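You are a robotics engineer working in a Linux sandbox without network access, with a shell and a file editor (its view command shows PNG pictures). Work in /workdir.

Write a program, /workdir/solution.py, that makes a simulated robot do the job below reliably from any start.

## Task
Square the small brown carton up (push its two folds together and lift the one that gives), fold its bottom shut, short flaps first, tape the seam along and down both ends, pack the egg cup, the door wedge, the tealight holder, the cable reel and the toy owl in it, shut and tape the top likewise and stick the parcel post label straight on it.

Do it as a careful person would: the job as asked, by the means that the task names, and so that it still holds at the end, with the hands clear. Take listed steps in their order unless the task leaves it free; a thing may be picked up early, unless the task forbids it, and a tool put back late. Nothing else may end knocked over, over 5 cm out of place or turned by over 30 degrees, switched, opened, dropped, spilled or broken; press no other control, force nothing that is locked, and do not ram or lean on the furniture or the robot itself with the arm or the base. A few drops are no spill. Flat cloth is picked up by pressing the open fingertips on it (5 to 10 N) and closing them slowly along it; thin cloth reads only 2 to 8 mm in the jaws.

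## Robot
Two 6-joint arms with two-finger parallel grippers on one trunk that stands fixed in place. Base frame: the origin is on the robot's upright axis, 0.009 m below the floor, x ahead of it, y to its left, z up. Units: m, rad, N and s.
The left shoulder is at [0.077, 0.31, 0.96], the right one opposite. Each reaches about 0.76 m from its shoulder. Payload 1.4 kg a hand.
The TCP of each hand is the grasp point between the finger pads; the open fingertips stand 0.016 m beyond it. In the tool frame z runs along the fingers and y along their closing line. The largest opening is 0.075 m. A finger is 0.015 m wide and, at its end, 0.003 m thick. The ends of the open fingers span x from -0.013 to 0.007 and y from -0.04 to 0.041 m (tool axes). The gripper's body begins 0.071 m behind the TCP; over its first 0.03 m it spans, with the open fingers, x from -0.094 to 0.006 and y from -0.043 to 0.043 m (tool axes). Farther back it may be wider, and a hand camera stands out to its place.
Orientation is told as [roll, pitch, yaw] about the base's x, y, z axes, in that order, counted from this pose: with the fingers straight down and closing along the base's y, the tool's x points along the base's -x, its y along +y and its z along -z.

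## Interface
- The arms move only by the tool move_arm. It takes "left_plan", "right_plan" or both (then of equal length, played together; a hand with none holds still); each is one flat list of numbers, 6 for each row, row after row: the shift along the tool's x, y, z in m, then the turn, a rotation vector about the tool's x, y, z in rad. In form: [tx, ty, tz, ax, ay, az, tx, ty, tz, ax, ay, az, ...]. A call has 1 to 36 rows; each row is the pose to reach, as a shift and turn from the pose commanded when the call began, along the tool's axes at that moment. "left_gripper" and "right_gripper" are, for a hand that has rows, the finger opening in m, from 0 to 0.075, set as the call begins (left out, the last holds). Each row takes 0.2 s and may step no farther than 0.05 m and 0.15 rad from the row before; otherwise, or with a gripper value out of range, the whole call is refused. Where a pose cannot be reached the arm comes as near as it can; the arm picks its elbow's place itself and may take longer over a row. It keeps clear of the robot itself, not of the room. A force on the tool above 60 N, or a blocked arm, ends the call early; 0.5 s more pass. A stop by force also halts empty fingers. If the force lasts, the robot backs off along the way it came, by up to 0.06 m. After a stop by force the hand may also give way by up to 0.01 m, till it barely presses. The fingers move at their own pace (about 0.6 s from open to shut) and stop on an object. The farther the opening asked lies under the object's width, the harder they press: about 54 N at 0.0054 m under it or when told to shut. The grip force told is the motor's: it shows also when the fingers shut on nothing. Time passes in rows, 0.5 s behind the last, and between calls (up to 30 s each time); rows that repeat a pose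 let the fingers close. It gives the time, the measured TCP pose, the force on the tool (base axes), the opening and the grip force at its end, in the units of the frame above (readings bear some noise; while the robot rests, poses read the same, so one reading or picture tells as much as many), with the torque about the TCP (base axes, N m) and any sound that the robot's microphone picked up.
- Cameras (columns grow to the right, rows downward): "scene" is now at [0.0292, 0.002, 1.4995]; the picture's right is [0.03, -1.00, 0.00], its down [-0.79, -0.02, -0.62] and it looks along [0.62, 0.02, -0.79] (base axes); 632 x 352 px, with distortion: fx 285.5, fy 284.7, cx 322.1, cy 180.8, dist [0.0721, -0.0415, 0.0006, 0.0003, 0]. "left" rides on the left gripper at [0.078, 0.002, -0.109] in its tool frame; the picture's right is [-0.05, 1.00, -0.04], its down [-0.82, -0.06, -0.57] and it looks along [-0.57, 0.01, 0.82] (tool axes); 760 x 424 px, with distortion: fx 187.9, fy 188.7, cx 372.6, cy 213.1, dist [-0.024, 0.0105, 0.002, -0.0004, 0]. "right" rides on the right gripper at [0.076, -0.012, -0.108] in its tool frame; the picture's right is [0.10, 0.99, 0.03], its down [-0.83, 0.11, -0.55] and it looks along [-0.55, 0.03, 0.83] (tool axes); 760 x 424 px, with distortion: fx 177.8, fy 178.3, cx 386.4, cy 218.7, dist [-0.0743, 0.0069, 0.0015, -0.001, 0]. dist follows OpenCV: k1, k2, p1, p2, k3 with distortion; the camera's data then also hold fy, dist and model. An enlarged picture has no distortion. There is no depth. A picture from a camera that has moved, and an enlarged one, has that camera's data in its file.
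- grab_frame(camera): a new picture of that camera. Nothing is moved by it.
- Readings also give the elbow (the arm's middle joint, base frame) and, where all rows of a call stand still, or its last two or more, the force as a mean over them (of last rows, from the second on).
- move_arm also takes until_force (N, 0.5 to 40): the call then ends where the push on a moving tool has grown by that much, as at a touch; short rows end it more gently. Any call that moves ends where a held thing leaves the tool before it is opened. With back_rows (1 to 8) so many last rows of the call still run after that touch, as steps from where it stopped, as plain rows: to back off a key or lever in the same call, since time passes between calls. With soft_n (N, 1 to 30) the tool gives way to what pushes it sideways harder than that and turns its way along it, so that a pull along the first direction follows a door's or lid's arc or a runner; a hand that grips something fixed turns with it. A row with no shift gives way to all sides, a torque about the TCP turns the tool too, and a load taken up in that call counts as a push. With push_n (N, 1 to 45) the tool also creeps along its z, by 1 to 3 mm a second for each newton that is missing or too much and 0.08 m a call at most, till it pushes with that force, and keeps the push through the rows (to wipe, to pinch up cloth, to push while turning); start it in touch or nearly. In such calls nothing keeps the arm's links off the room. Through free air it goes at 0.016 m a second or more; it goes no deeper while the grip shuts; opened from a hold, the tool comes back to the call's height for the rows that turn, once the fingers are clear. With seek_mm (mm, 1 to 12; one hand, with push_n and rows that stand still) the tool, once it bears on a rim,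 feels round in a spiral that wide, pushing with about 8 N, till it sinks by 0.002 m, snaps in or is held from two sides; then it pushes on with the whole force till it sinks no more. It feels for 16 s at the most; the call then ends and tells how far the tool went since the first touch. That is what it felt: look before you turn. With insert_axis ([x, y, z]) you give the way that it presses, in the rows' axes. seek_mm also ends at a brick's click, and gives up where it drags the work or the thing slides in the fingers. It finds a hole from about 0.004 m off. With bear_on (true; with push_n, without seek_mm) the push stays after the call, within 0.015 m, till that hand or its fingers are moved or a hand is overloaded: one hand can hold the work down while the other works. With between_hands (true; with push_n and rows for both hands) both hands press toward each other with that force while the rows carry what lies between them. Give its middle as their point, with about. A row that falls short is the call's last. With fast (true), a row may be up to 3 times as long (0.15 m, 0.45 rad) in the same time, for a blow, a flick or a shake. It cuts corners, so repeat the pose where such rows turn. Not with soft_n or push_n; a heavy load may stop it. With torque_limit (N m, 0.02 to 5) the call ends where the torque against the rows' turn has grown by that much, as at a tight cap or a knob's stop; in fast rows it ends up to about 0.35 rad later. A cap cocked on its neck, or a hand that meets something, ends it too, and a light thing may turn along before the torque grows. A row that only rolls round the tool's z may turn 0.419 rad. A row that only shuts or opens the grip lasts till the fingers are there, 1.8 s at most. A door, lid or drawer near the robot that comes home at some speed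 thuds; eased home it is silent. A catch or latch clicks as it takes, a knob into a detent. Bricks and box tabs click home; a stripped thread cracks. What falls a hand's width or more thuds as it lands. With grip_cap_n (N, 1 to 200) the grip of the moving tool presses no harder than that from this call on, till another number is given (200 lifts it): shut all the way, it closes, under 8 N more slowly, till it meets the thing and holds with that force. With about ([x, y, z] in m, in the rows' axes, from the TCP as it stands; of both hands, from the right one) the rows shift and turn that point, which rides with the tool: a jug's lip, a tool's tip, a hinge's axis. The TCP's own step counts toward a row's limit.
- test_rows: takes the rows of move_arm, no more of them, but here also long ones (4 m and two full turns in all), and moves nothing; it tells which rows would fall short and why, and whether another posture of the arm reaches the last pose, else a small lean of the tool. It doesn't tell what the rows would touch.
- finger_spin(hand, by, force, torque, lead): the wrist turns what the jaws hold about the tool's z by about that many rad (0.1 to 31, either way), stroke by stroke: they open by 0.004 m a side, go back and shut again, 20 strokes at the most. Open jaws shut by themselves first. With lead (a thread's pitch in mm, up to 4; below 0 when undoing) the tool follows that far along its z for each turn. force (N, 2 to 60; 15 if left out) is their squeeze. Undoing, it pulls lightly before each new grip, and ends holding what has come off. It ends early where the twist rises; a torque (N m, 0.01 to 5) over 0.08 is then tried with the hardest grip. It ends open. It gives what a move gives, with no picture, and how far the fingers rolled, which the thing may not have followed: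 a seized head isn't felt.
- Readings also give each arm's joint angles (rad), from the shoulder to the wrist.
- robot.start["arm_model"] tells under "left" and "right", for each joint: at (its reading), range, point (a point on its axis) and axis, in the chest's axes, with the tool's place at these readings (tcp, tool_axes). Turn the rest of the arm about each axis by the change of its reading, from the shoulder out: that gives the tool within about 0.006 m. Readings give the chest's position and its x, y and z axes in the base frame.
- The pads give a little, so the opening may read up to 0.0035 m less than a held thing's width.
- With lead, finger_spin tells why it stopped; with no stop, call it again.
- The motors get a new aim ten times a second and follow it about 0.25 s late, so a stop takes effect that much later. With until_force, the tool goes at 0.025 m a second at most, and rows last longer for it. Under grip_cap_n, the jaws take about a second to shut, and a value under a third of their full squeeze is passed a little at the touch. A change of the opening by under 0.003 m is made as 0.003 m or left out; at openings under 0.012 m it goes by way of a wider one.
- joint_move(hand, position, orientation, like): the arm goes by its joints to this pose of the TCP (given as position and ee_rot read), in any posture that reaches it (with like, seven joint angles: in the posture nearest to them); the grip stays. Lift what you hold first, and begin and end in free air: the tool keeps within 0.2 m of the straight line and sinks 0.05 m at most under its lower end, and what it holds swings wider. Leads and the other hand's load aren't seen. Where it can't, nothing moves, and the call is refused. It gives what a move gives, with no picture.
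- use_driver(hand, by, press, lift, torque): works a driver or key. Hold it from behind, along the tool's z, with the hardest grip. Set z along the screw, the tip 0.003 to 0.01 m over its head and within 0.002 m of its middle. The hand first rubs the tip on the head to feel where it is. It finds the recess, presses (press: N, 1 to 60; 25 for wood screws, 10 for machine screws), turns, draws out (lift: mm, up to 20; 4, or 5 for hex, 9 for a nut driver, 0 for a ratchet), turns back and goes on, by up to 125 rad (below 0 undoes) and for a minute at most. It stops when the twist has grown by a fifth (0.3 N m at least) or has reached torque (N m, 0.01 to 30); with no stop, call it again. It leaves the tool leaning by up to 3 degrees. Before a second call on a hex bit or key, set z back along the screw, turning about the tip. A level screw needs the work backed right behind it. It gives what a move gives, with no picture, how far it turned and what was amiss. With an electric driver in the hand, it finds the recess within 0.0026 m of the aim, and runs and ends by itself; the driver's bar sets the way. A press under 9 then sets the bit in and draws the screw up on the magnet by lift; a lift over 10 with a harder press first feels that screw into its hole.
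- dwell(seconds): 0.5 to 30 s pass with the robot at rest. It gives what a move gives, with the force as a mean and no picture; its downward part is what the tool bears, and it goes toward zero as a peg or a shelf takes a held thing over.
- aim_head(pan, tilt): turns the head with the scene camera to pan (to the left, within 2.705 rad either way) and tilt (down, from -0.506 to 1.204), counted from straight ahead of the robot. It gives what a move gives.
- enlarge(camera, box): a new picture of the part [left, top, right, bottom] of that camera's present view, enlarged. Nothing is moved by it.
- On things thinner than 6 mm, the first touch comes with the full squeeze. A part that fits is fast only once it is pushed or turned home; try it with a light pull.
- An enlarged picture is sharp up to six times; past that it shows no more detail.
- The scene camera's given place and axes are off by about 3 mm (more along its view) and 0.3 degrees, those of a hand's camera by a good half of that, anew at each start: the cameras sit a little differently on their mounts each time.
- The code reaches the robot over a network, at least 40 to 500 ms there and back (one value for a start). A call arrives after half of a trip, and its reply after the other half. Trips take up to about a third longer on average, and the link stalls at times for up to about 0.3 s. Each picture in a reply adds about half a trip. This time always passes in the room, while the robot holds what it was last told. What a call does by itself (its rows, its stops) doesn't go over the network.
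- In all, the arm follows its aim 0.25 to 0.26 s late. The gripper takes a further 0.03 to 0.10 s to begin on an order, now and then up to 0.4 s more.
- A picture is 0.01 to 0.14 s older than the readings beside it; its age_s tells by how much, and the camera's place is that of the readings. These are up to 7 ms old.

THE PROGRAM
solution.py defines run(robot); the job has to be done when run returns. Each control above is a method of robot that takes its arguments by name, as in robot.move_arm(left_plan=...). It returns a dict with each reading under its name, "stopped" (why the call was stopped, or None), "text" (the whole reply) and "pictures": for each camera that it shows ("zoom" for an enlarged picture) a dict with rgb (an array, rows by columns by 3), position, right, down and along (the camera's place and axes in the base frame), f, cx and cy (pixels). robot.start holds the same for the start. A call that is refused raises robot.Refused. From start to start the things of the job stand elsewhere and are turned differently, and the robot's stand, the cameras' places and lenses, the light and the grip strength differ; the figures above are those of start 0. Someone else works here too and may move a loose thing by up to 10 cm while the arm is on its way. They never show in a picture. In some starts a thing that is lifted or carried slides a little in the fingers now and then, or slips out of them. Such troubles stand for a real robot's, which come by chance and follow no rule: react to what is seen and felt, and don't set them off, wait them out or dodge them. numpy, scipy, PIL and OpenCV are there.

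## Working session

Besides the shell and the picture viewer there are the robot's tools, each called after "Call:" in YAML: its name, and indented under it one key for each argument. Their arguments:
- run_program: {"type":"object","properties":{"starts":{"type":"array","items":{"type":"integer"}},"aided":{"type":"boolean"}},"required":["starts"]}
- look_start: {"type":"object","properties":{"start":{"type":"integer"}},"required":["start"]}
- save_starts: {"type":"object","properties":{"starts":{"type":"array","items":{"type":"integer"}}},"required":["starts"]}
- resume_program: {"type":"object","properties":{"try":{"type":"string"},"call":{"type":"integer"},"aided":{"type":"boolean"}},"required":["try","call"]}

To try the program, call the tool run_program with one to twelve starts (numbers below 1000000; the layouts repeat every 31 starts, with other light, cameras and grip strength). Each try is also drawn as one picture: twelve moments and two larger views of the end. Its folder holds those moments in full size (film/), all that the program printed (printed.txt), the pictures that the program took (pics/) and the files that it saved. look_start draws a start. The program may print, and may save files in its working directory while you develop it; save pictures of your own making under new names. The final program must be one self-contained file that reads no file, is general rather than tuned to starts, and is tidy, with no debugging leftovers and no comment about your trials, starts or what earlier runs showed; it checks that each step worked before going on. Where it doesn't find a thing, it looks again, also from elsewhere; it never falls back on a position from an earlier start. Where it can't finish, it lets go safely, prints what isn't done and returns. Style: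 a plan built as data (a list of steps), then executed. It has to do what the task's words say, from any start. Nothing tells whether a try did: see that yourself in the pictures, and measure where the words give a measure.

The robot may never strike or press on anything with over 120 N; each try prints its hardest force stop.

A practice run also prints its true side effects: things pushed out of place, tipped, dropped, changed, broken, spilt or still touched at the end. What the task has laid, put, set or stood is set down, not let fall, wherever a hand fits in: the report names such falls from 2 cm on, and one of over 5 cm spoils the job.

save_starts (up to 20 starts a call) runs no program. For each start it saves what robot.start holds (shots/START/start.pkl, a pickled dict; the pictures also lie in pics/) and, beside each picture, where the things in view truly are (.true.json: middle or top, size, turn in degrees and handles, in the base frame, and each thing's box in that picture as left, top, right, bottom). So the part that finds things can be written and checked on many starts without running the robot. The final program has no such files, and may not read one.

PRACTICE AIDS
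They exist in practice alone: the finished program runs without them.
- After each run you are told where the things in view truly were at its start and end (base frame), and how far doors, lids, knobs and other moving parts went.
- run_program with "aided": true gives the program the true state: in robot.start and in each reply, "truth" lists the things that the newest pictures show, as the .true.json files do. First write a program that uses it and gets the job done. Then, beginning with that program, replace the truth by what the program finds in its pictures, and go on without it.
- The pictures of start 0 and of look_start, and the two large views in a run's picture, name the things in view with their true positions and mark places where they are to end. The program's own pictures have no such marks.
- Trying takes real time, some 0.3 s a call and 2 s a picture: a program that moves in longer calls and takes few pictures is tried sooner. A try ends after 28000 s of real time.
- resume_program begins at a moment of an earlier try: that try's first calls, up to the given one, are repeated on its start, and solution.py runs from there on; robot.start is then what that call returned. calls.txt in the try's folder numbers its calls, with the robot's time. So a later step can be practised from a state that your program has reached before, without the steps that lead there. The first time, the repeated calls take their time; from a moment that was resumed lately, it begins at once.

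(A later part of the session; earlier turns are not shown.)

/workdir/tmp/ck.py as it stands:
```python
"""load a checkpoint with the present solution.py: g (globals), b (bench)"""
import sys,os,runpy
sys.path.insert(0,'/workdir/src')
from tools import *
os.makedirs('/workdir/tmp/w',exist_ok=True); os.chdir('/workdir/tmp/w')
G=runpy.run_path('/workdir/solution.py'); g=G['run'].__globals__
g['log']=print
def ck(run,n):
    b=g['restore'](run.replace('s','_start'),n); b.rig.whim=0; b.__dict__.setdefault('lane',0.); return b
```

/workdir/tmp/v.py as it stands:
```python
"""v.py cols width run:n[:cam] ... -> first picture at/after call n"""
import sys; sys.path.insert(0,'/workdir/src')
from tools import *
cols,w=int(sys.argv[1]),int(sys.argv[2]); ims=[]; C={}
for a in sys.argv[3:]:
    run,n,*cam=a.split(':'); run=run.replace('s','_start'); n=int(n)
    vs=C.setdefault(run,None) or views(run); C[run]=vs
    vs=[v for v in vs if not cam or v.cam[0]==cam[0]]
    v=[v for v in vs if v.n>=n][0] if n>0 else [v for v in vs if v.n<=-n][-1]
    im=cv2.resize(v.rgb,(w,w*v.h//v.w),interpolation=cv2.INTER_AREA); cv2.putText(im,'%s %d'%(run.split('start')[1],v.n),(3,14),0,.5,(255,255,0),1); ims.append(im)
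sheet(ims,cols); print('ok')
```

```bash
cd /workdir && cat src/tape.py
```

```text
from carry import *  # LOCAL

# ---------------------------------------------------------------- taping

ROLLER, ROLLER_RADIUS = vec(0.235, -0.033, 0), 0.0125


def carrying(lean, roll=0, side=-1):
    """The hand on the gun's handle, with its camera toward the roller (side 1) or away from it."""
    return Pose([0.037 + 0.007 * side, 0, -0.006 * abs(math.cos(roll * DEG))], rot(AHEAD, roll * DEG) @ axes(leaning(AHEAD, lean * DEG), side * AHEAD))


TAPING = carrying(5, 0, 1)


def take_gun(bench, grasp):
    take_up(bench, 'right', 'tape gun', bench.find_gun, lambda gun: gun * grasp, 0.032 if abs(grasp.R[2, 1]) > 0.7 else 0.023, 200)


def gun_grasps(rig, gun):
    """The cost and best grasp for each way of holding the gun; the hand may come rolled, as the handle settles square in the jaws."""
    options = {(lean, face + roll, side): abs(lean - 10) / 100 + abs(roll) / 25
               for lean in range(-35, 46, 10) for face, most in ((0, 32), (90, 22), (180, 32), (270, 22))
               for side in (1, -1) for roll in np.linspace(-most, most, 9)}
    costs = rate(rig, 'right', options, lambda *o: [before(gun * carrying(*o), gap) for gap in (0, 0.07)], 0.05,
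                 [gun_boxes(gun)[1:] + rig.obstacles['table']] * 2, ('tape gun', 'table', 'arm')).reshape(-1, 9)
    return costs.min(1), [list(options)[9 * k + best] for k, best in enumerate(costs.argmin(1))]


def gun_stop(bench, gun):
    """A free place in easy reach for the gun, lying like this."""
    middle = np.r_[gun.at(0.07, 0, 0)[:2], bench.level]
    spot = bench.free_spot(vec(0.42, -0.52), 0.06, 0.13, ['tape gun'], gun.at(GUN_BALLS[::2, :3]) - middle)
    return gun.moved(np.r_[spot - middle[:2], 0])


def drag_gun(bench):
    """Drags the gun by its roller to where its handle can be taken."""
    rig, gun = bench.rig, bench.gun
    back = -heading(bearing(gun.R[:, 0]))
    stops = {turn: gun_stop(bench, gun.turned(UP, turn * DEG)) for turn in range(-75, 76, 25)}
    costs = {turn: gun_grasps(rig, stop)[0].min() + abs(turn) / 50 for turn, stop in stops.items()}

    def poses(turn, tilt, roll, side):
        start = Pose(gun.at(ROLLER) + 0.008 * UP, rot(back, roll * DEG) @ axes(leaning(back, tilt * DEG), side * back))
        end = stops[turn] * gun.inv() * start
        return [start.back(0.06), start, end, end, end.back(0.06)]

    options = {(turn, tilt, roll, side): cost + abs(tilt) / 100 + abs(roll) / 25
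               for turn, cost in costs.items() for tilt in range(-15, 80, 15) for roll in range(-30, 31, 15) for side in (1, -1)}
    best, cost = choose(rig, 'right', options, poses, 0.075, [gun_boxes(gun)[:2] + rig.obstacles['table']] * 2 + [()] * 3, ('tape gun', 'table', 'arm'))
    require(cost < UNREACHED, 'the tape gun lies out of reach')
    way = poses(*best)
    rig.travel('right', way[0], 0.075)
    bench.gun = stops[best[0]]
    rig.obstacles['tape gun'] = gun_boxes(bench.gun)
    lead(rig, 'right', way, 0.075, 200)


def lies_at(gun, place):
    return norm(gun.p - place.p) < 0.025 and gun.angle_to(place) < 10 * DEG


def move_gun(bench, place):
    """Lays the gun at this place; where one grasp does not suit both ends, it is laid down and taken anew on the way."""
    rig = bench.rig
    for _ in range(6):
        if lies_at(bench.find_gun(), place):
            return
        if gun_grasps(rig, bench.gun)[0].min() > 8:
            drag_gun(bench)
            continue
        stops, rated = [], []
        firm = (level_pose(0, 0, bench.level, yaw * DEG) * lying for yaw in range(0, 360, 30) for lying in GUN_SIDES[:3])
        for more in ([bench.gun, place], (gun_stop(bench, gun) for gun in firm)):
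            stops += more
            rated += [gun_grasps(rig, stop) for stop in stops[len(rated):]]
            costs = np.array([cost for cost, _ in rated])
            legs = (costs[:, None] + costs).min(-1) + 2
            if legs[0, 1] < 5.5:
                break
        onward = np.where(np.arange(len(stops)) == 1, 0, np.minimum(legs[:, 1], (legs + legs[:, 1]).min(1)))
        stop = 1 + (legs[0] + onward)[1:].argmin()
        hold = (costs[0] + costs[stop]).argmin()
        log('choose move_gun', stop, stops[stop], vec(*rated[0][1][hold]), vec(*rated[stop][1][hold]).tolist(), '%.2f' % (legs[0, stop] - 3), np.round([costs[0, hold], legs[0, 1], onward[stop]], 1))  # DEV
        take_gun(bench, carrying(*rated[0][1][hold]))
        lay_down(bench, 'right', stops[stop] * carrying(*rated[stop][1][hold]))
        bench.gun = stops[stop]  # DEV
        rig.park()
    raise Failed('the tape gun does not stay where it is laid')


def gun_place(bench, grasps, left_limit):
    """A place for the gun, right of this limit, where the hand can take it in these grasps; gives its cost too."""
    def place(x, y, yaw):
        return level_pose(x, y, bench.level + GUN_HEIGHT, yaw * DEG)

    def unfit(gun):
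        inset = bench.table.local(gun.at([(0.057, 0, 0), (0.129, 0.0265, 0), (0.15, 0, 0)]))[:, :2].min()
        leftmost = max(box.corners()[:, 1].max() for box in gun_boxes(gun))
        return 20 * shortfall(inset, 0.075) + 10 * shortfall(left_limit - leftmost, 0.09) + abs(bearing(gun.R[:, 0]) + 2) / 10

    options = itertools.product(np.arange(0.28, 0.6, 0.02), np.arange(-0.76, -0.48, 0.02), range(-130, -40, 8))
    best, cost = choose(bench.rig, 'right', {option: unfit(place(*option)) for option in options},
                        lambda *o: [(place(*o) * grasp).moved(z * UP) for grasp in grasps for z in (0, 0.07)],
                        0.05, None, ('tape gun', 'table', 'carton', 'arm'))
    return place(*best), cost


def lay_gun_aside(bench):
    """Clears the flat carton's right fold, if possible with the gun lying ready for taping."""
    bench.squaring_place = squaring_place(bench)
    limit = min(fold.at(right_fold(0))[1] for fold in (left_fold(bench), bench.squaring_place))
    place, cost = gun_place(bench, [TAPING, carrying(15)], limit)
    bench.gun_rest = place if cost < 1.5 else None
    move_gun(bench, bench.gun_rest or gun_place(bench, [carrying(25)], limit)[0])


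def lay_gun_ready(bench):
    bench.gun_rest = bench.gun_rest or gun_place(bench, [TAPING, carrying(15)], bench.packing_spot[1] - 0.12)[0]
    move_gun(bench, bench.gun_rest)


def put_gun_back(bench):
    rig = bench.rig
    rig.obstacles['its place'] = gun_boxes(bench.gun_home)
    spot = bench.free_spot(bench.carton.pose.p, 0.16, 0.11, ['carton'])
    del rig.obstacles['its place']
    set_carton(bench, spot, bearing(bench.carton.pose.R[:, 0]))
    rig.park()
    move_gun(bench, bench.gun_home)


def present_grasp(bench):
    """How the gun sits in the jaws. If it has swung far, the table is to straighten it as it is laid back."""
    bench.confirm_load('right')
    hand, bench.rig.held['right'] = bench.rig.pose('right'), None
    grasp = see_grasp(bench.rig.look('right'), bench.view_of(hand.at(0.13, 0, 0), 0.42), bench.level, hand, TAPING)
    bench.hold('right', 'tape gun', bench.gun * grasp)
    bench.taken['right'] = bench.gun * Pose(grasp.p, TAPING.toward(grasp, 0.4).R)
    require(grasp.angle_to(TAPING) < 10 * DEG and norm(grasp.p - TAPING.p) < 0.018, 'the tape gun has slid in the hand')
    return grasp


def holding_shut(lid, height, force, turn, tilt):
    """The left hand with a fingertip on each long flap."""
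    toward = rot(UP, turn * DEG) @ lid.R[:, 0]
    return Aim(fingertips(lid.at(-0.068, 0, height), leaning(toward, tilt * DEG), -toward), -force * UP)


def rolling(lid, grasp, along, height, lean, push=0.0, press=0.0):
    """The right hand with the roller's axle at this place over the seam. The wrist's play draws it aside as it presses."""
    way, across = -lid.R[:, 0], lid.R[:, 1]
    x = rot(-across, lean * DEG) @ -UP
    R = np.column_stack([x, np.cross(x, across), -across])
    gun = Pose(lid.at(along, 0.003 + press / 1000, height) - R @ ROLLER, R)
    return Aim(gun * grasp, push * way - press * UP, grasp.local(ROLLER))


def follow_lid(bench, lid):
    """Sees where the carton, held shut, has been pushed to; its lid should be about here."""
    carton = bench.carton.folded(dict.fromkeys(range(4), 90))
    carton = carton.at(lid * carton.lid().inv() * carton.pose)
    seen, share = fit_carton(bench.view_of(carton.pose.p, 0.42), bench.level, carton)
    log('held', np.round(lid.local(seen.lid().at([(-.11, 0, 0), (.11, 0, 0)])).ravel() * 1000), '%.2f' % share)  # DEV
    bench.expect(carton.at(seen.pose) if share > 0.4 else carton, bench.shapes[-1])
    return bench.carton.lid()


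def press_shut(bench, hold):
    rig, carton, lid = bench.rig, bench.carton, bench.carton.lid()
    stages = [(0.045, 0), (0.03, 10), (0.002, 18), (0.002, 25)] if carton.flaps[1, NEAR] < 80 * DEG else [(0.002, 0), (0.002, 23)]
    rig.move({'left': [holding_shut(lid, *stage, *hold) for stage in stages]}, step=0.01, rest=1)
    state(bench, ('holding', np.round(lid.local(rig.pose('left').at(TIP)), 4)))  # DEV
    require(lid.local(rig.pose('left').at(TIP))[2] < 0.025, 'the flaps do not go down')


def half_raised(bench):
    """The hand with the gun halfway between lying and taping, low over the table and well inside its edge."""
    hand = (bench.gun_rest * TAPING).toward(rolling(bench.carton.lid(), TAPING, 0.2, 0, -25), 0.4)
    roller = bench.table.local(hand.at(TAPING.local(ROLLER)))
    return hand.moved(bench.table.R @ vec(np.clip(0.13 - roller[0], 0, 0.13), 0, 0.065 - roller[2]))


def lay_strip(bench):
    """The left hand holds the flaps shut while the gun rolls up the right end and along the seam, past its middle."""
    rig, lid = bench.rig, bench.carton.lid()
    wall, corner, push = Carton.LENGTH / 2 + Carton.BOARD + ROLLER_RADIUS, 0.103, 6.5
    hold, _ = choose(rig, 'left', {(turn, tilt): abs(turn) / 60 + abs(tilt - 40) / 50 for turn in (0, 10, 20, 30) for tilt in (35, 45, 55, 65)},
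                     lambda *o: [holding_shut(lid, height, 0, *o) for height in (0.075, 0)], 0.06, None, ('carton', 'arm'))
    bring(rig, {'left': holding_shut(lid, 0.075, 0, *hold), 'right': rolling(lid, TAPING, wall + 0.025, -0.032, -25)}, {'left': 0.06, 'right': None})
    bench.confirm_carton()
    grasp = present_grasp(bench)
    press_shut(bench, hold)
    lid, held = follow_lid(bench, lid), rig.aim['left']

    def roll(*stages):
        """Gives where the roller gets to. The left hand takes up most of its push."""
        aims = [rolling(lid * Pose(bench.lane * LEFT), grasp, *stage) for stage in stages]
        rig.move({'right': aims, 'left': [Aim(held, held.force - aim.force * (0.65, 0.65, 0)) for aim in aims]}, step=0.008, turn=0.06, rest=2)
        state(bench, np.round(lid.local((rig.pose('right') * grasp.inv()).at(ROLLER)), 4))  # DEV
        return lid.local(rig.pose('right').at(grasp.local(ROLLER)))

    for stages in ([(wall, -0.034, -25), (wall, -0.034, -25, push)], [(wall, -0.06, -25, push)]):
        lid = lid * Pose(np.clip(roll(*stages)[0] - wall, -0.02, 0.01) * AHEAD)
    roll((wall, -0.006, -25, push), (wall - 0.003, 0.006, -25, 3), (wall - 0.01, 0.02, -20), (corner, 0.02, -10))
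    lid = follow_lid(bench, lid)
    for _ in range(3):
        along, _, height = roll((corner, 0.016, -5), (corner, ROLLER_RADIUS, 0), (corner, ROLLER_RADIUS, 0, 1, push + 1.5))
        require(height > -0.004, 'the roller has slipped off the edge')
        aside = see_ribbon(bench.view_of(lid.at(corner, 0, 0), 0.2), bench.level, lid * Pose([along, 0, 2 * ROLLER_RADIUS]))
        log('aside %.0f lane %.0f' % (1000 * aside, 1000 * bench.lane))  # DEV
        bench.lane = np.clip(bench.lane - 0.8 * aside, -0.02, 0.02)
        if abs(aside) < 0.006:
            break
    roll((-0.03, ROLLER_RADIUS, 0, 1, push + 1.5))
    roll((-0.03, 0.03, -5), (-0.01, 0.145, -25))
    rig.move({'left': [eased(held), eased(held, 0.07)]}, step=0.012)


def tape_end(bench):
    """Tapes the right end and its half of the seam, and looks at the strip from the head and the right hand."""
    rig = bench.rig
    rig.park()
    lay_gun_ready(bench)
    set_carton(bench, bench.spot, ACROSS, 0.035)
    rig.park()
    take_gun(bench, TAPING)
    rig.travel('right', half_raised(bench))
    lay_strip(bench)
    rig.travel('right', half_raised(bench))
    lay_down(bench, 'right', bench.gun_rest * TAPING)
    rig.park()
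    carton = bench.find_carton()
    lid = carton.lid()
    require(taped(bench.view, bench.level, lid, np.outer(np.linspace(-0.005, 0.105, 12), AHEAD)).all(), 'the tape has not stuck all along the seam')
    end = vec(*[(Carton.LENGTH / 2 + Carton.BOARD, 0, -z) for z in (0.013, 0.021, 0.029, 0.037)])
    close = bench.hand_view('right', lid.at(np.vstack([end + y * LEFT for y in (-0.07, -0.02, 0, 0.02, 0.07)])), unit(lid.R[:, 0] + UP), carton.panels())
    rig.park()
    require(taped(close, bench.level, lid, end).all(), 'the tape has not stuck to the end')
```

```bash
cd /workdir && sed -n '/^GUN_/p' src/find.py; sed -n '/^def gun_boxes/,/^def see_grasp/p' src/find.py; grep -a 'XXXXX' runs/068_start22/log.txt | cut -c1-110; ./lg 068_start22 170 | grep -av '^carton\|^ true' | grep -a -B12 -m1 XXXXX; python3 tmp/v.py 3 520 068s22:277:s 068s22:278:r 068s22:288:r 068s24:430:s 068s24:431:r 068s24:439:r
```

```text
GUN_BALLS = np.array([[x, 0, 0, .021] for x in (-.045, -.015, .015, .05)] +
GUN_HEIGHT, GUN_WEIGHT = 0.029, 5.2
GUN_PARTS = [(-2, 1, np.c_[vec((.055, -.02), (.055, .036), (.16, .036), (.24, -.035), (.16, -.027)), np.full(5, -0.027)]),
GUN_GAINS = vec((0, 0, 0, 0, 0), (0, 0, -.5, 0, -.5), (0, -1.5, 1.5, -1.5, -1.5), (0, -1, -1, .5, 1))
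GUN_SIDES = [Pose(height * UP, rot(LEFT, -rise * DEG) @ rot(AHEAD, roll * DEG))
def gun_boxes(gun):
    return [Box(gun * Pose([.005, 0, 0]), (.066, .013, .018)), Box(gun * Pose([.125, .0265, 0]), (.057, .053, .029)),
            Box(gun * Pose([.21, -.015, 0]), (.04, .032, .029))]


def painted_gun(view, gun):
    """The gun's colours in a picture of half the size."""
    eye, canvas = gun.local(view.pose.p), np.zeros((view.h // 2, view.w // 2), np.uint8)
    for _, colour, points in sorted(GUN_PARTS, key=lambda part: part[0] * np.sign(eye[2]) - norm(part[2].mean(0) - eye)):
        corners = np.clip(8 * view.project(gun.at(points)) - 8, -1e5, 1e5).astype(np.int32)
        cv2.fillConvexPoly(canvas, cv2.convexHull(corners), colour, shift=4)
    return canvas


def gun_tally(view, level):
    """A function that counts, for a pose of the gun, the pixels by the colour that they should have and the one that they have."""
    blue, brown, deep = (coloured(view, level, colour) for colour in (BLUE, CARD, TAPE))
    seen = (uncovered(view, level + 0.04, 2) * (1 + blue + (2 + deep) * brown)[1::2, 1::2]).astype(np.uint8)
    return lambda gun: np.bincount((5 * painted_gun(view, gun) + seen).ravel(), minlength=20).reshape(4, 5)


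def climb(gain, start):
    """Varies three lengths from this start till the gain is greatest."""
    return minimize(lambda x: -gain(x), start, method='Nelder-Mead',
                    options=dict(initial_simplex=start + 0.02 * np.eye(4, 3) - 0.005, xatol=2e-4, fatol=20)).x


def see_gun(view, level, table, last, least):
    """Tries the gun on each blue patch, in each way that it can lie; gives the pose that explains most blue and tape."""
    tally, fits = gun_tally(view, level), []
    blues = patches(view, opened(coloured(view, level, BLUE), 3), level + 0.03, 0.0006, 0.012)
    for handle in sorted(blues, key=lambda patch: min(patch.size) / max(patch.size)):
        stubby = max(handle.size) < 1.3 * min(handle.size)
        if table.distance(handle.pose.p) > 0.09 or stubby and any(share > least for _, share, _ in fits):
            continue
        for lying, turn in itertools.product(GUN_SIDES, np.arange(0, 360, 45 if stubby else 180) * DEG):
            def pose(x):
                return level_pose(*handle.pose.p[:2] + x[:2], level, bearing(handle.pose.R[:, 0]) + turn + 10 * x[2]) * lying

            gun = pose(climb(lambda x: (tally(pose(x)) * GUN_GAINS).sum(), np.zeros(3)))
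            counts = tally(gun)
            shares = (counts * (GUN_GAINS > 0)).sum(1) / (counts[:, 1:].sum(1) + 0.03 * counts[2:, 1:].sum() + 10)
            share = min(shares[2] / 0.62, shares[3] / 0.45)
            unturned = last is not None and last.angle_to(gun) < 25 * DEG
            fits.append(((counts * GUN_GAINS).sum() * share * (1.5 if unturned else 1), share, gun))
    _, share, gun = max(fits, key=lambda fit: fit[0], default=(0, 0, None))
    log('gun', gun, '%.2f' % share, sorted(int(f[0]) for f in fits)[-2:])  # DEV
    return gun if share > least else None


def see_grasp(close, far, level, hand, grasp):
XXXXX the carton has been moved call 79
XXXXX the move was stopped: stopped in row 16 (right hand): the held thing left the tool; the commanded pose i
XXXXX the tape gun is not in the hand call 243
XXXXX the tape gun is not in the hand call 257
XXXXX the tape gun is not in the hand call 271
XXXXX the tape gun has been moved call 280
XXXXX the tape gun is not in the hand call 294
XXXXX the tape gun is not in the hand call 308
XXXXX the tape gun has been moved call 317
squaring [0.363 -0.065 0.732 105.3] [0.425 -0.095 0.732 | 180.0 0.0 90.0] 0.65
choose gun_place r [0.42, -0.62, -122.0] 0.01 
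gun [0.430 -0.590 0.761 -136.2] 1.43 [1380, 10101]
choose move_gun 1 [0.420 -0.620 0.761 58.0] [5 0 1] [5.0, 0.0, 1.0] -0.90 [0 2.1 0 ]
gun [0.430 -0.589 0.761 -136.3] 1.43 [1429, 10118]
gun [0.438 -0.591 0.761 -135.8] 1.41 [2931, 10847]
hover tape gun [9 -1 0] 0.5
take right tape gun 0.021 0.023 [0 -1 0]
gun [0.399 -0.626 0.761 61.5] 1.42 [1934, 10115]
===== square the carton up attempt 0 call 76 t 132.4 cpu 10
choose slide l [10, 30] 0.16 
choose slide r [0, 15] 0.15 
XXXXX the carton has been moved call 79
ok
```

View /workdir/tmp/a.png

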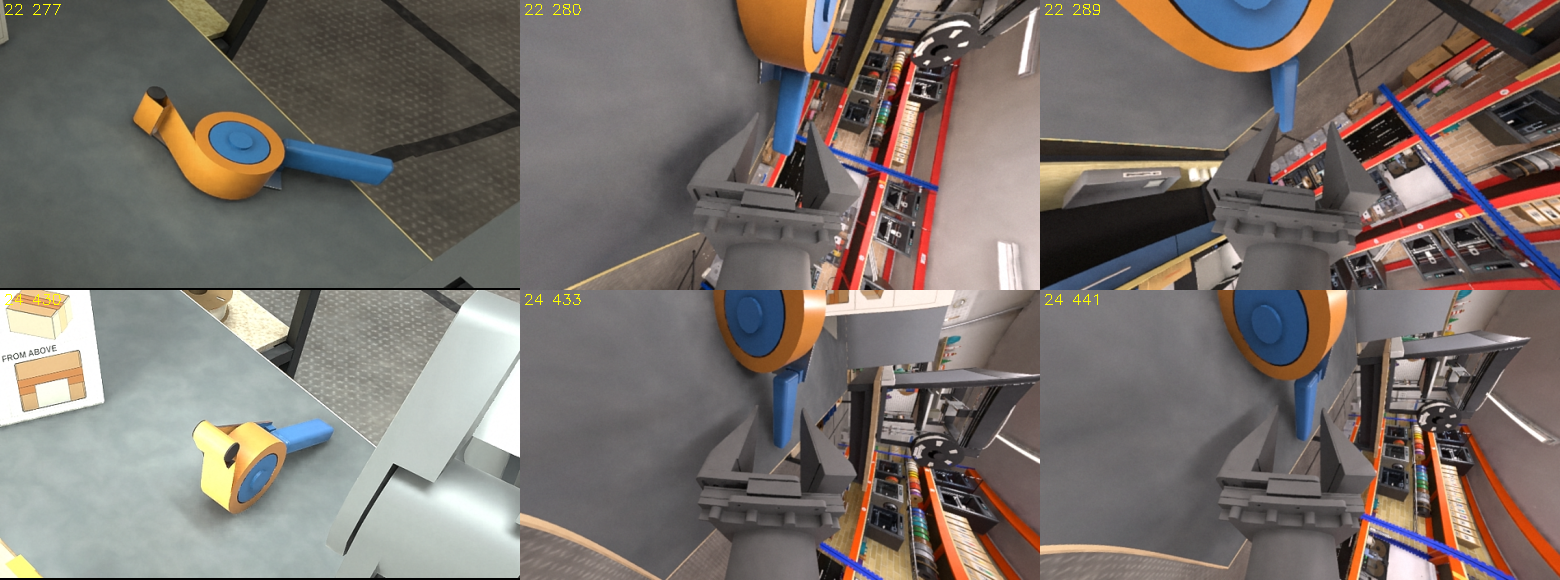

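```bash
cd /workdir && cat src/label.py; ./lg 068_start27 190 | grep -av '^carton\|^ true' | awk '/stick the label/,0' | head -30
```

```text
from pack import *  # LOCAL

# ---------------------------------------------------------------- the label

LABEL_BITE = 0.014


def label_grip(label, side, slant, pitch, slope=0):
    """The hand on the label's end, which it bends up by pitch, while the label rises by slope from its other end."""
    point = label.at(LABEL_LENGTH / 2, 0, 0) - (LABEL_LENGTH - LABEL_BITE) * leaning(label.R[:, 0], (90 - slope) * DEG)
    R = label.R @ rot(LEFT, pitch * DEG) @ rot(UP, slant * DEG)
    return fingertips(point, R[:, 0], side * R[:, 1])


def label_place(lid, end, flap):
    return lid * Pose([0, 0.033 * flap, 0], rot(UP, end * DEG))


def plan_label(bench, label, turns):
    """The hand, grip, place and turn of the carton that suit both taking the label and laying it."""
    rig, lid, plans = bench.rig, bench.carton.lid(), []
    for hand, side, slant in itertools.product(HANDS, (1, -1), (0, -20, 20, -40, 40)):
        def taking(pitch):
            pose = label_grip(label, side, slant, pitch)
            return [pose.moved(-0.035 * label.R[:, 0]), pose, label_grip(label, side, slant, pitch, 50).moved(0.04 * UP)]

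        def laying(pitch, end, flap, turn):
            place = label_place(lid.turned(UP, turn * DEG), end, flap)
            pose = label_grip(place, side, slant, pitch, 5)
            return [label_grip(place, side, slant, pitch, pitch + 15).moved(0.03 * UP), pose, pose.back(0.04)]

        take, first = choose(rig, hand, {(pitch,): pitch / 100 for pitch in (4, 12, 20, 28, 36)}, taking, 0.036,
                             [rig.obstacles['feeder']] * 3, ('feeder', 'arm'))
        options = {(pitch, end, flap, turn): pitch / 100 + (flap > 0) / 10 + (turn != 0) * 5
                   for pitch, end, flap, turn in itertools.product((22, 32, 42), (0, 180), (-1, 1), turns)
                   if rig.arm[hand].side * heading(bearing(lid.R[:, 0]) + (turn + end) * DEG)[1] > -0.2}
        lay, second = choose(rig, hand, options, laying, 0.015, None, ('carton', 'arm'))
        plans.append((first + second + abs(slant) / 150, hand, (side, slant), take[0], lay))
    log('label plan', min(plans))  # DEV
    return min(plans)[1:]


def peel_label(bench, hand, *grip):
    rig, label = bench.rig, bench.label * Pose(0.003 * bench.attempt * AHEAD)
    pose = label_grip(label, *grip)
    rig.travel(hand, pose.moved(-0.035 * label.R[:, 0]), 0.036)
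    seen = bench.see_label() or bench.label
    require(norm(seen.p - bench.label.p) < 0.015, 'the label has been moved')
    rig.true_up(hand)
    rig.move({hand: pose}, step=0.01, rest=1)
    rig.grip(hand, 0, 6, grip_cap_n=30)
    rig.move({hand: [label_grip(label, *grip, slope) for slope in (15, 30, 50)]}, step=0.006)
    rig.move({hand: rig.aim[hand].moved(0.04 * UP)}, step=0.006, rest=1)
    bench.load[hand] = 'label'
    rig.held[hand] = np.c_[rig.aim[hand].local([label.at(u, v, 0.097 - u) for u in (0.045, 0.015) for v in (-0.02, 0.02)]), [0.025] * 4]


def dabs(aims):
    """Presses on one spot after another; wiping would drag the carton along."""
    return [row for aim in aims for row in (eased(aim, 0.012), eased(aim), aim, aim, aim, eased(aim), eased(aim, 0.012))]


def lay_label(bench, hand, grip, pitch, end, flap):
    """Lays the label on, free end first; the other hand presses it down and pins it while the fingers draw out."""
    rig, presser, place = bench.rig, OTHER[hand], label_place(bench.carton.lid(), end, flap)
    rig.travel(hand, label_grip(place, *grip, pitch, pitch + 15).moved(0.03 * UP))
    seen = bench.see_label()
    if seen and norm(seen.p - bench.label.p) < 0.05:
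        bench.load[hand] = rig.held[hand] = None
        raise Failed('the label has stayed on its feeder')
    bench.confirm_carton()
    rig.true_up(hand)
    rig.held[hand] = None
    rig.move({hand: [label_grip(place, *grip, pitch, slope) for slope in np.linspace(pitch + 15, 4, 5)]}, step=0.006, rest=1)
    spots = [Touch(place.at(u, 0, 0), -8 * UP) for u in np.linspace(0.05, -0.05, 8)]
    aims = steer(rig, {presser: spots[:5]}, [bench.carton.panels()] * 5)[presser]
    bring(rig, {presser: eased(aims[0], 0.025)})
    rig.move({presser: dabs(aims)[:-2] + [Aim(aims[-1], -20 * UP)]}, step=0.008, rest=1)
    rig.grip(hand, 0.012)
    bench.load[hand] = None
    rig.move({hand: rig.aim[hand].back(0.05)}, step=0.004, rest=1)
    rig.park(hand)
    rest = [Aim(aims[-1].moved(spot.point - spots[4].point), spot.force) for spot in spots[4:]]
    rig.move({presser: dabs(rest)[4:] + [eased(rest[-1], 0.04)]}, step=0.008)
    rig.park()


def label_on_lid(bench):
    lid = bench.find_carton().lid()
    label = see_label(bench.view_of(lid.p, 0.25), bench.level, lid.p[2], lid.R[:, 0])
    return lid.inv() * label if label and norm(label.p - lid.p) < 0.09 else None


def stick_label(bench):
    if not (bench.attempt and 'label' not in bench.load.values() and label_on_lid(bench)):
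        if 'label' not in bench.load.values():
            turn = plan_label(bench, bench.find_label(), range(-90, 90, 15))[-1][-1]
            set_carton(bench, bench.spot, bearing(bench.carton.pose.R[:, 0]) + turn * DEG, 0.03)
            bench.rig.park()
            bench.find_carton()
            hand, grip, pitch, lay = plan_label(bench, bench.find_label(), [0])
            bench.label_plan = hand, grip, *lay[:3]
            peel_label(bench, hand, *grip, pitch)
        lay_label(bench, *bench.label_plan)
    label = label_on_lid(bench)
    log('label on lid', label)  # DEV
    require(label and abs(bearing(label.R[:, 0])) < 10 * DEG, 'the label does not lie straight on the carton')
===== stick the label on attempt 0 call 909 t 2656.9 cpu 129
label [0.649 -0.019 0.815 -173.4] 0.0004
label plan ((0.8394352054343192), 'right', (1, 0), 36, (42, 180, -1, 0))
label [0.649 -0.019 0.815 -173.4] 0.0004
label plan ((0.8408046547536427), 'right', (1, 0), 36, (42, 180, -1, 0))
label [0.650 -0.018 0.814 -173.9] 0.0003
label [0.649 -0.019 0.815 -173.4] 0.0004
XXXXX the label has stayed on its feeder call 921
>> [-0.2 -0.3 0.4] [0.1 -0.9 1.6] [0.447, -0.181, 0.788] -86.0 90
===== stick the label on attempt 1 call 925 t 2688.2 cpu 130
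label None 1.0000
label [0.649 -0.019 0.815 -173.4] 0.0004
label plan ((1.0123462964409948), 'right', (1, 0), 36, (32, 180, -1, 0))
label [0.649 -0.019 0.815 -173.4] 0.0004
label plan ((1.0854482185747687), 'right', (1, 0), 36, (32, 180, -1, 0))
label [0.650 -0.018 0.814 -173.9] 0.0003
label [0.649 -0.019 0.815 -173.4] 0.0004
XXXXX the label has stayed on its feeder call 939
>> [0 0 0.2] [0.3 1.3 0.5] [0.447, -0.181, 0.788] -86.0 90
===== stick the label on attempt 2 call 943 t 2722.4 cpu 131
label None 1.0000
label [0.649 -0.019 0.815 -173.4] 0.0004
label plan ((1.3517468111580782), 'right', (1, 0), 36, (42, 180, -1, 0))
label [0.649 -0.019 0.815 -173.4] 0.0004
label plan ((1.2981098081325935), 'right', (1, 0), 36, (32, 180, -1, 0))
label [0.650 -0.018 0.814 -173.9] 0.0003
label [0.649 -0.019 0.815 -173.4] 0.0004
XXXXX the label has stayed on its feeder call 957
>> [0 0 0] [1.2 1.1 0.3] [0.447, -0.181, 0.788] -86.0 90
===== stick the label on attempt 3 call 961 t 2756.1 cpu 133
```

```bash
cd /workdir && grep -a -A3 '^#91[2-9] \|^#920 ' runs/068_start27/log.txt | cut -c1-170 | head -40; cat tmp/lb.py | head -30; python3 tmp/v.py 3 520 068s27:909:s 068s27:913:s 068s27:921:s 068s27:931:s 068s27:967:s 068s27:-9999:s
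```

```text
#912 enlarge t=None {'camera': 'scene', 'box': [206, 103, 311, 161]}
label [0.6491 -0.0191 0.8156 | -180.0 0.0 -173.4] 0.0004
label plan (np.float64(0.8408046547536427), 'right', (1, 0), 36, (42, 180, -1, 0))
#913 move_arm t=2664.9 {'right_gripper': 0.036}
     r [0.5546 -0.0279 0.8362 | 55.2 -0.0 -82.8] F[-0.2, 0.6, 1.0] w0.0356
#914 enlarge t=None {'camera': 'scene', 'box': [206, 103, 311, 161]}
label [0.6506 -0.0186 0.8143 | 180.0 0.0 -173.9] 0.0003
#915 move_arm t=2666.3 
     r [0.5548 -0.0304 0.8198 | 54.3 -0.3 -82.9] F[-0.3, 0.1, 0.9] w0.0356
#916 move_arm t=2668.0 
     r [0.5880 -0.0227 0.8356 | 55.5 0.3 -83.1] F[-1.8, 0.0, 0.4] w0.0356
#917 move_arm t=2671.1 {'grip_cap_n': 30, 'right_gripper': 0.0}
     r [0.5869 -0.0233 0.8337 | 55.0 0.0 -83.0] F[-0.6, -0.3, 0.5] w0.0000
#918 move_arm t=2675.0 
     r [0.6202 -0.0185 0.9054 | 54.6 -0.0 -83.3] F[-0.4, 0.1, -0.6] w0.0000
#919 move_arm t=2677.3 
     r [0.6206 -0.0195 0.9353 | 53.7 -0.4 -83.3] F[-0.4, -0.3, -1.4] w0.0000
#920 move_arm t=2683.0 
     r [0.3317 -0.1973 0.9679 | 47.5 -0.6 4.2] F[2.1, 0.2, 0.3] w0.0000
#921 enlarge t=None {'camera': 'scene', 'box': [206, 103, 311, 161]}
label [0.6491 -0.0191 0.8156 | -180.0 0.0 -173.4] 0.0004
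from ck import *
import glob,re
for d in sorted(glob.glob('/workdir/runs/06[5-9]_start*')+glob.glob('/workdir/runs/07?_start*')):
    R=d.split('/')[-1]; L=open(d+'/log.txt').read(); m=re.search(r'stick the label on attempt 0 call (\d+)',L)
    if not m or len(sys.argv)>1 and not R.startswith(sys.argv[1]): continue
    b=ck(R.replace('_start','s'),int(m[1])); rs=recs(R); plans=re.findall(r"label plan.*?, (.*)\)",L)[1::2]
    for r in rs[int(m[1]):]:
        if r['args'].get('grip_cap_n')==30:
            h='left' if 'left_plan' in r['args'] else 'right'; b.rig.now=r; t=[t for q in rs[r['n']:r['n']+3] for t in q.get('truth',[]) if 'label' in t['name']]
            print(R[1:].replace('_start','s'),plans and plans.pop(0)[:22],np.round(b.label.local(b.rig.pose(h).at(0,0,.016))*1000+[57,0,0]),np.round((b.label.p-b.rig.bias-b.rig.T['parcel post label']['centre'])*1000),'MISS' if t and norm(vec(*t[-1]['centre'])-b.rig.T['parcel post label']['centre'])<.02 else '')
ok
```

View /workdir/tmp/a.png

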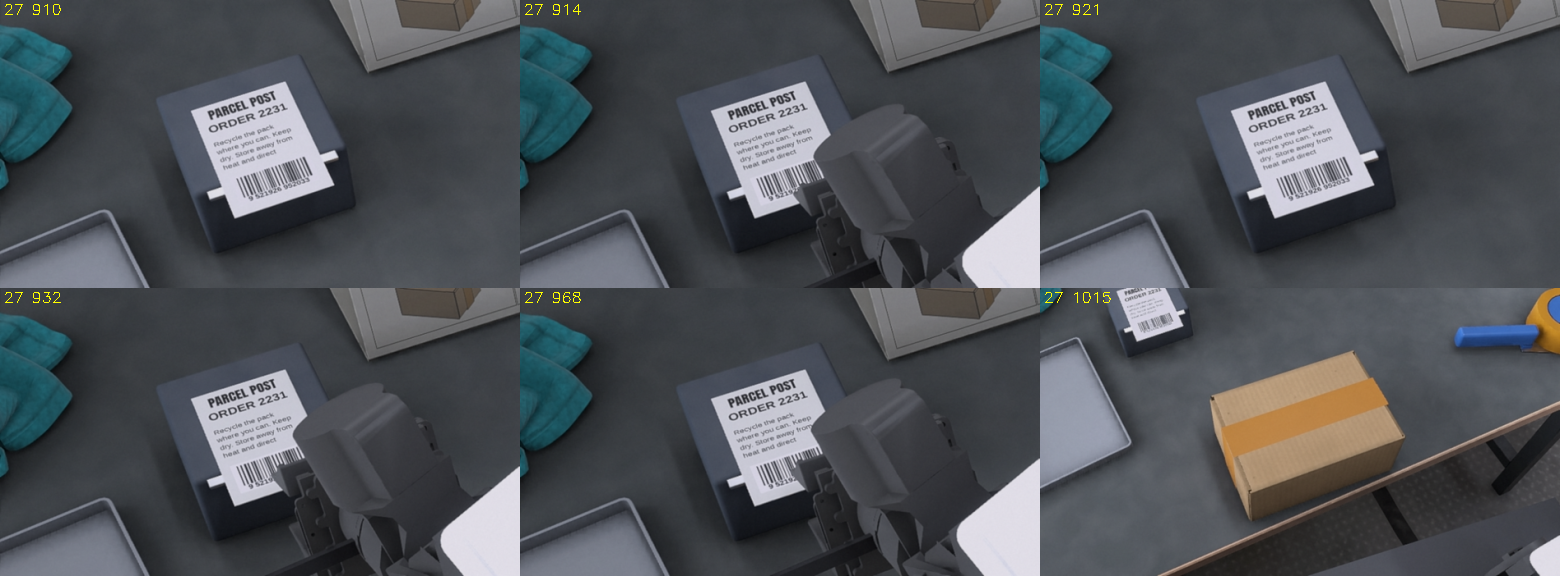

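```bash
cd /workdir && ./mk FAILS=14 >/dev/null; cd tmp && python3 lb.py 2>&1 | tail -40; sed -n '/^class Aim/,$p' ../src/rig.py | sed -n '/def true_up/,/def park/p' | head -40;  sed -n '/    def move/,/    def grip/p' ../src/rig.py
```

```text
65s13 'left', (-1, -20), 20, [13. -1.  6.] [-3. -0. -0.] 
65s15 'right', (1, 0), 36, ( [16. -1. 11.] [ 2. -1. -1.] 
65s19 'right', (1, 0), 36, ( [19.  3. 16.] [-0.  1. -0.] 
65s2 'right', (1, 0), 28, ( [19.  0. 14.] [-1. -1.  0.] 
65s23 'right', (1, 0), 12, ( [6. 4. 9.] [-1.  0. -1.] 
65s7 'left', (-1, -40), 28, [10.  8. 12.] [ 2. -2. -0.] 
65s8 'left', (-1, -20), 28, [17.  8.  8.] [ 1. -1. -1.] 
67s10 'right', (1, 0), 36, ( [15. -2.  5.] [-2.  1.  0.] MISS
67s10 'right', (1, 0), 36, ( [13. -1.  1.] [-2.  1.  0.] MISS
67s10 'right', (1, 0), 36, ( [14. -1.  4.] [-2.  1.  0.] MISS
67s10 'right', (1, 0), 36, ( [14. -1.  5.] [-2.  1.  0.] MISS
67s10 'right', (1, 0), 36, ( [18. -2. 10.] [-2.  1.  0.] 
67s11 'right', (1, -20), 4,  [12.  3.  8.] [ 0. -0. -1.] 
67s12 'right', (1, 0), 36, ( [16. 10. 15.] [ 1. -2. -0.] 
67s14 'right', (1, -20), 36, [21. -1. 16.] [ 1. -2. -3.] 
67s16 'right', (1, 0), 36, ( [21. -3. 19.] [-0.  1.  0.] 
67s3 'left', (1, 0), 12, (2 [13.  0.  1.] [-2. -0.  1.] 
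67s4 'left', (-1, -20), 28, [15.  0. 10.] [-1. -1.  1.] 
67s9 'right', (1, 0), 36, ( [20.  0. 15.] [-1.  0. -1.] 
68s1 'right', (1, -20), 28, [13.  3.  9.] [-1.  2. -0.] 
68s17 'left', (-1, 0), 12, ( [15. -6. -2.] [-2. -1. -0.] 
68s18 'left', (-1, -20), 12, [13. -1.  2.] [ 0. -0. -1.] 
68s20 'right', (1, -40), 4,  [11.  2.  1.] [-1. -1. -1.] 
68s21 'left', (-1, 0), 12, ( [13. -1.  2.] [-1.  0.  1.] 
68s26 'right', (1, 0), 36, ( [19.  2. 15.] [ 1.  0. -2.] 
68s27 'right', (1, 0), 36, ( [8. 3. 9.] [-1. -1.  2.] MISS
68s27 'right', (1, 0), 36, ( [12.  2. 12.] [-1. -1.  2.] MISS
68s27 'right', (1, 0), 36, ( [14.  3. 11.] [-1. -1.  2.] MISS
68s27 'right', (1, 0), 36, ( [19.  3. 12.] [-1. -1.  2.] MISS
68s27 'right', (1, 0), 36, ( [18.  4. 13.] [-1. -1.  2.] MISS
68s27 'right', (1, 0), 36, ( [18.  2. 12.] [-1. -1.  2.] MISS
    def true_up(self, hand):
        """Makes up for what the joints' friction has left the tool short of its aim."""
        aim = self.aim[hand]
        self.move({hand: Aim(aim.moved(np.clip(aim.p - self.pose(hand).p, -0.012, 0.012)), aim.force, aim.point)}, rest=1)
        self.aim[hand] = aim

    def grip(self, hand, width, rows=4, **options):
        self.move({hand: [self.aim[hand]] * rows}, {hand: width}, **options)

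    def wait(self, seconds):
        calls = math.ceil(seconds / 30)
        for _ in range(calls):
            self.call('dwell', seconds=max(0.5, seconds / calls))

    def park(self, *hands):
    def move(self, paths, grips=None, step=0.03, turn=0.12, rest=0, **options):
        """Plays the hands' lists of aims together."""
        paths = {h: [Aim(a) for a in (p if isinstance(p, list) else [p])] for h, p in paths.items()}
        rows = {h: [] for h in paths}
        last = {h: self.aim[h] for h in paths}
        for i in range(max(len(p) for p in paths.values())):
            goal = {h: p[min(i, len(p) - 1)] for h, p in paths.items()}
            for h, part in self.divide(last, goal, step, turn).items():
                rows[h] += part
            last = goal
        for h, aims in rows.items():
            for i in np.flatnonzero(self.arm[h].inverse(aims)[1] < 0):
                aims[i] = Aim(self.arm[h].reachable(aims[i]), aims[i].force, aims[i].point)
            last[h], rows[h] = aims[-1], self.commands(h, aims)
        sends = {h: [self.sent[h]] for h in paths}
        for goal in zip(*rows.values()):
            for h, part in self.divide({h: sends[h][-1] for h in paths}, dict(zip(rows, goal)), 0.048, 0.14).items():
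                sends[h] += part
        sends = {h: s[1:] + s[-1:] * rest for h, s in sends.items()}
        for first in range(0, len(sends[h]), 36):
            arguments = dict(options)
            for h in paths:
                steps = [self.sent[h].inv() * s for s in sends[h][first:first + 36]]
                arguments[h + '_plan'] = [float(v) for s in steps for v in (*s.p, *rlog(s.R))]
                if grips and h in grips and first == 0:
                    arguments[h + '_gripper'] = float(grips[h])
            reply = self.call('move_arm', **arguments)
            stopped = reply['stopped'] or ('out of reach' if 'out of reach' in reply['text'] else None)
            self.berth += 0.01 * ('would meet' in reply['text'] and 'body' not in reply['text'])
            for h in paths:
                self.sent[h] = self.reading(h) if stopped else sends[h][first:first + 36][-1]
                self.aim[h] = Aim(self.pose(h)) if stopped else last[h]
            if stopped:
                raise Failed('the move was stopped: %s' % stopped)

    @staticmethod
    def divide(starts, goals, step, turn):
        """Equally many rows for each hand, none longer than this step and turn."""
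        n = max(max(norm(goals[h].p - starts[h].p) / step, starts[h].angle_to(goals[h]) / turn,
                    norm(Aim(goals[h]).force - Aim(starts[h]).force) / 2.5) for h in goals)
        n = max(1, math.ceil(n - 1e-6))
        return {h: [starts[h].toward(goals[h], (k + 1) / n) for k in range(n)] for h in goals}

    def true_up(self, hand):
        """Makes up for what the joints' friction has left the tool short of its aim."""
        aim = self.aim[hand]
        self.move({hand: Aim(aim.moved(np.clip(aim.p - self.pose(hand).p, -0.012, 0.012)), aim.force, aim.point)}, rest=1)
        self.aim[hand] = aim

    def grip(self, hand, width, rows=4, **options):
```

```bash
cd /workdir && sed -n 1,88p src/find.py; sed -n '/^def paper/,/^def see_leaflet/p' src/find.py; grep -n '^LABEL\|^FEEDER' src/*.py; cat mk; ls exp | tail -5; sed -n 6,42p src/rig.py
```

```text
from see import *  # LOCAL

# ---------------------------------------------------------------- finding things in pictures

# A colour: its hue, how far from that it may be (degrees), and its least saturation.
CARD, TAPE, YELLOW, DEEP_YELLOW = (38, 27, 0.16), (36, 20, 0.5), (48, 17, 0.52), (48, 17, 0.65)
GREEN, BLUE, PURPLE, PINK, ANY_COLOUR = (132, 25, 0.25), (215, 24, 0.3), (278, 28, 0.2), (337, 27, 0.12), (0, 181, 0.2)


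def shades(view, level):
    """Hue, saturation and brightness, with the table taken for grey."""
    if not hasattr(view, 'shades'):
        rgb, grey = cv2.GaussianBlur(view.rgb.astype(np.float32), (0, 0), 0.7), table_colour(view, level)
        view.shades = cv2.cvtColor(np.minimum(rgb / grey, 255 / grey.max()).astype(np.float32), cv2.COLOR_RGB2HSV)
    return view.shades


def coloured(view, level, colour):
    hue, saturation, brightness = np.moveaxis(shades(view, level), -1, 0)
    return (np.abs(wrap(hue - colour[0], 360)) < colour[1]) & (saturation > colour[2]) & (saturation * brightness > 0.18)


def white(view, level):
    _, saturation, brightness = np.moveaxis(shades(view, level), -1, 0)
    return (saturation < 0.15) & (brightness > min(1.6, 0.35 + 0.65 * np.percentile(brightness, 99.5)))


def opened(mask, size, operation=cv2.MORPH_OPEN):
    disc = cv2.getStructuringElement(cv2.MORPH_ELLIPSE, (int(size) | 1,) * 2)
    return cv2.morphologyEx(mask.astype(np.uint8), operation, disc)


def bridged(mask, size):
    return opened(mask, size, cv2.MORPH_CLOSE)


def millimetre(view, level):
    """About how many pixels a millimetre on the table takes up."""
    return view.K[0, 0] / (view.pose.p[2] - level) / 1200


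class Patch:
    """A connected part of a mask: the pixels of its hull, and its place and area if it lies at this height."""

    def __init__(self, view, contour, height):
        self.pixels = cv2.convexHull(contour)[:, 0].astype(float)
        self.points = view.on_level(self.pixels, height)
        middle, self.size, angle = cv2.minAreaRect(self.points[:, :2].astype(np.float32))
        self.pose = Pose([*middle, height], rot(UP, (angle + 90 * (self.size[1] > self.size[0])) * DEG))
        self.area = cv2.contourArea(view.on_level(contour[:, 0], height)[:, :2].astype(np.float32))


def outlines(mask):
    return cv2.findContours(mask.astype(np.uint8), cv2.RETR_EXTERNAL, cv2.CHAIN_APPROX_SIMPLE)[0]


def patches(view, mask, height, least, most=1.0):
    found = [Patch(view, c, height) for c in outlines(mask) if cv2.contourArea(c) > 25 and (view.rays(c[:, 0])[:, 2] < -0.1).all()]
    return [patch for patch in found if least < patch.area < most]


def fit_hulls(view, seen, model, spreads):
    """Varies model(x), which gives points for each patch, till their hulls match; gives x and the misfit in m."""
    ways = np.array([heading(a)[:2] for a in np.arange(32) * math.pi / 16])
    reaches = [(patch.pixels @ ways.T).max(0) for patch in seen]
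    x = np.zeros(len(spreads))
    for _ in range(2):
        parts = model(x * spreads)
        outermost = np.vstack([part[(view.project(part) @ ways.T).argmax(0)] for part in parts])
        visible = view.shows(outermost) & ~hidden(view, outermost)
        scale = np.mean(view.pose.local(outermost)[:, 2]) / view.K[0, 0]

        def misses(x):
            gaps = np.concatenate([(view.project(part) @ ways.T).max(0) - r for part, r in zip(model(x * spreads), reaches)])
            return scale * np.where(visible, gaps, np.minimum(gaps, 0))

        x = least_squares(lambda x: np.r_[misses(x) / 0.0015, x], x, loss='soft_l1').x
    return x * spreads, np.abs(misses(x)).mean() + 0.01 * (visible.mean() < 0.4)


def ring(radius, z, count=24):
    return np.array([radius * heading(a) + z * UP for a in np.arange(count) * 2 * math.pi / count])


def level_pose(x, y, z, yaw):
    return Pose([x, y, z], rot(UP, yaw))


def paper(view, level, height, least, most):
    """White patches with their print filled in and thin spurs taken off."""
    mask = bridged(white(view, level), 4 * millimetre(view, level))
    cv2.drawContours(mask, outlines(mask), -1, 1, -1)
    return patches(view, opened(mask, 12 * millimetre(view, level)), height, least, most)


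def see_label(view, level, height, ahead, others=()):
    """The label lying level at about this height, with its x more or less this way, and no part of these other things."""
    fits = []
    for patch in paper(view, level, height, 0.005, 0.012):
        if ray_depths(view.pose.p, (patch.pose.p - view.pose.p)[None], others)[0] < 1.1:
            continue

        def pose(x):
            return level_pose(*patch.pose.p + x[:3], bearing(patch.pose.R[:, 0] * np.sign(patch.pose.R[:, 0] @ ahead)) + x[3])

        x, misfit = fit_hulls(view, [patch], lambda x: [pose(x).at(LABEL_HULL)], vec(.02, .02, .002, .3))
        fits.append((misfit, pose(x)))
    misfit, label = min(fits, key=lambda fit: fit[0], default=(1, None))
    log('label', label, '%.4f' % misfit)  # DEV
    return label if misfit < 0.005 else None


def see_leaflet(view, level):
src/find.py:318:LABEL_LENGTH, LABEL_WIDTH, FEEDER_HEIGHT = 0.114, 0.076, 0.075
src/find.py:319:LABEL_HULL = np.vstack([ring(0.006, 0) + corner for corner in Box(Pose(np.zeros(3)), (0.051, 0.032, 0)).corners()[::2]])
src/label.py:5:LABEL_BITE = 0.014
#!/usr/bin/env python3
"""mk [final] [STOP=n] [FAILS=n] [SOFT=a,b] [RESUME=run:call] [EXTRA=exp/x.py] -> solution.py"""
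import sys,re
o=dict(a.split('=',1) for a in sys.argv[1:] if '=' in a); final='final' in sys.argv
parts=['head','kin','rig','see','find','touch','bench']+([] if final else ['dev'])+['handle','square','fold','carry','tape','pack','label','main']
out=[]
for n in parts:
    out.append(''.join(l for l in open(f'/workdir/src/{n}.py') if '# LOCAL' not in l and not(final and '# DEV' in l)).strip('\n')+'\n')
s=out[0]+'\n\n'.join(out[1:])
if not final:
    r=o.get('RESUME'); r=r and (r.split(':')[0],int(r.split(':')[1]))
    if r: s=s.replace('Bench(Rig(robot))','Bench(type("R",(),dict(robot=robot)))')
    s+='\nSTOP,FAILS,SOFT,RESUME=%s,%s,%r,%r\n'%(o.get('STOP',99),o.get('FAILS',99),[x for x in o.get('SOFT','').split(',') if x],r)
    s+='_run=run\ndef run(robot):\n    try: _run(robot)\n    except SystemExit: pass\n    except Exception:\n        import traceback; log(traceback.format_exc()); print("CRASH")\n    robot.aim_head(pan=2.6,tilt=-.5)\n'
    if 'EXTRA' in o: s+=open(o['EXTRA']).read()
open('/workdir/solution.py','w').write(s); compile(s,'solution.py','exec')
e7.py
e8.py
e9.py
flip.py
t1.py
class View:
    """A picture with its camera."""

    def __init__(self, d):
        self.rgb = np.ascontiguousarray(d['rgb']).astype(np.uint8)
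        u, _, vt = np.linalg.svd(np.column_stack([d['right'], d['down'], d['along']]))
        self.pose = Pose(d['position'], u @ vt)
        self.K = np.array([[d['f'], 0, d['cx'] - 0.5], [0, d.get('fy', d['f']), d['cy'] - 0.5], [0, 0, 1.0]])
        self.dist = np.array(d.get('dist', np.zeros(5)), float)
        self.h, self.w = self.rgb.shape[:2]

    def project(self, points, pose=None):
        c = (pose or self.pose).local(points)
        z = np.maximum(c[..., 2], 1e-4)
        x, y = c[..., 0] / z, c[..., 1] / z
        k1, k2, p1, p2, k3 = self.dist
        r2 = np.minimum(x * x + y * y, 6.0)
        g = 1 + r2 * (k1 + r2 * (k2 + r2 * k3))
        xd = x * g + 2 * p1 * x * y + p2 * (r2 + 2 * x * x)
        yd = y * g + p1 * (r2 + 2 * y * y) + 2 * p2 * x * y
        return np.stack([self.K[0, 0] * xd + self.K[0, 2], self.K[1, 1] * yd + self.K[1, 2]], -1)

    def shows(self, points, rim=4):
        uv = self.project(points)
        return (self.pose.local(points)[..., 2] > 0.02) & np.all((uv > rim) & (uv < [self.w - rim, self.h - rim]), -1)

    def rays(self, pixels):
        pixels = np.asarray(pixels, float)
        n = cv2.undistortPointsIter(pixels.reshape(-1, 1, 2), self.K, self.dist, None, None,
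                                    (cv2.TERM_CRITERIA_COUNT, 30, 0)).reshape(-1, 2)
        return (np.c_[n, np.ones(len(n))] @ self.pose.R.T).reshape(pixels.shape[:-1] + (3,))

    def on_level(self, pixels, z):
        d = self.rays(pixels)
        return self.pose.p + d * ((z - self.pose.p[2]) / d[..., 2])[..., None]
```

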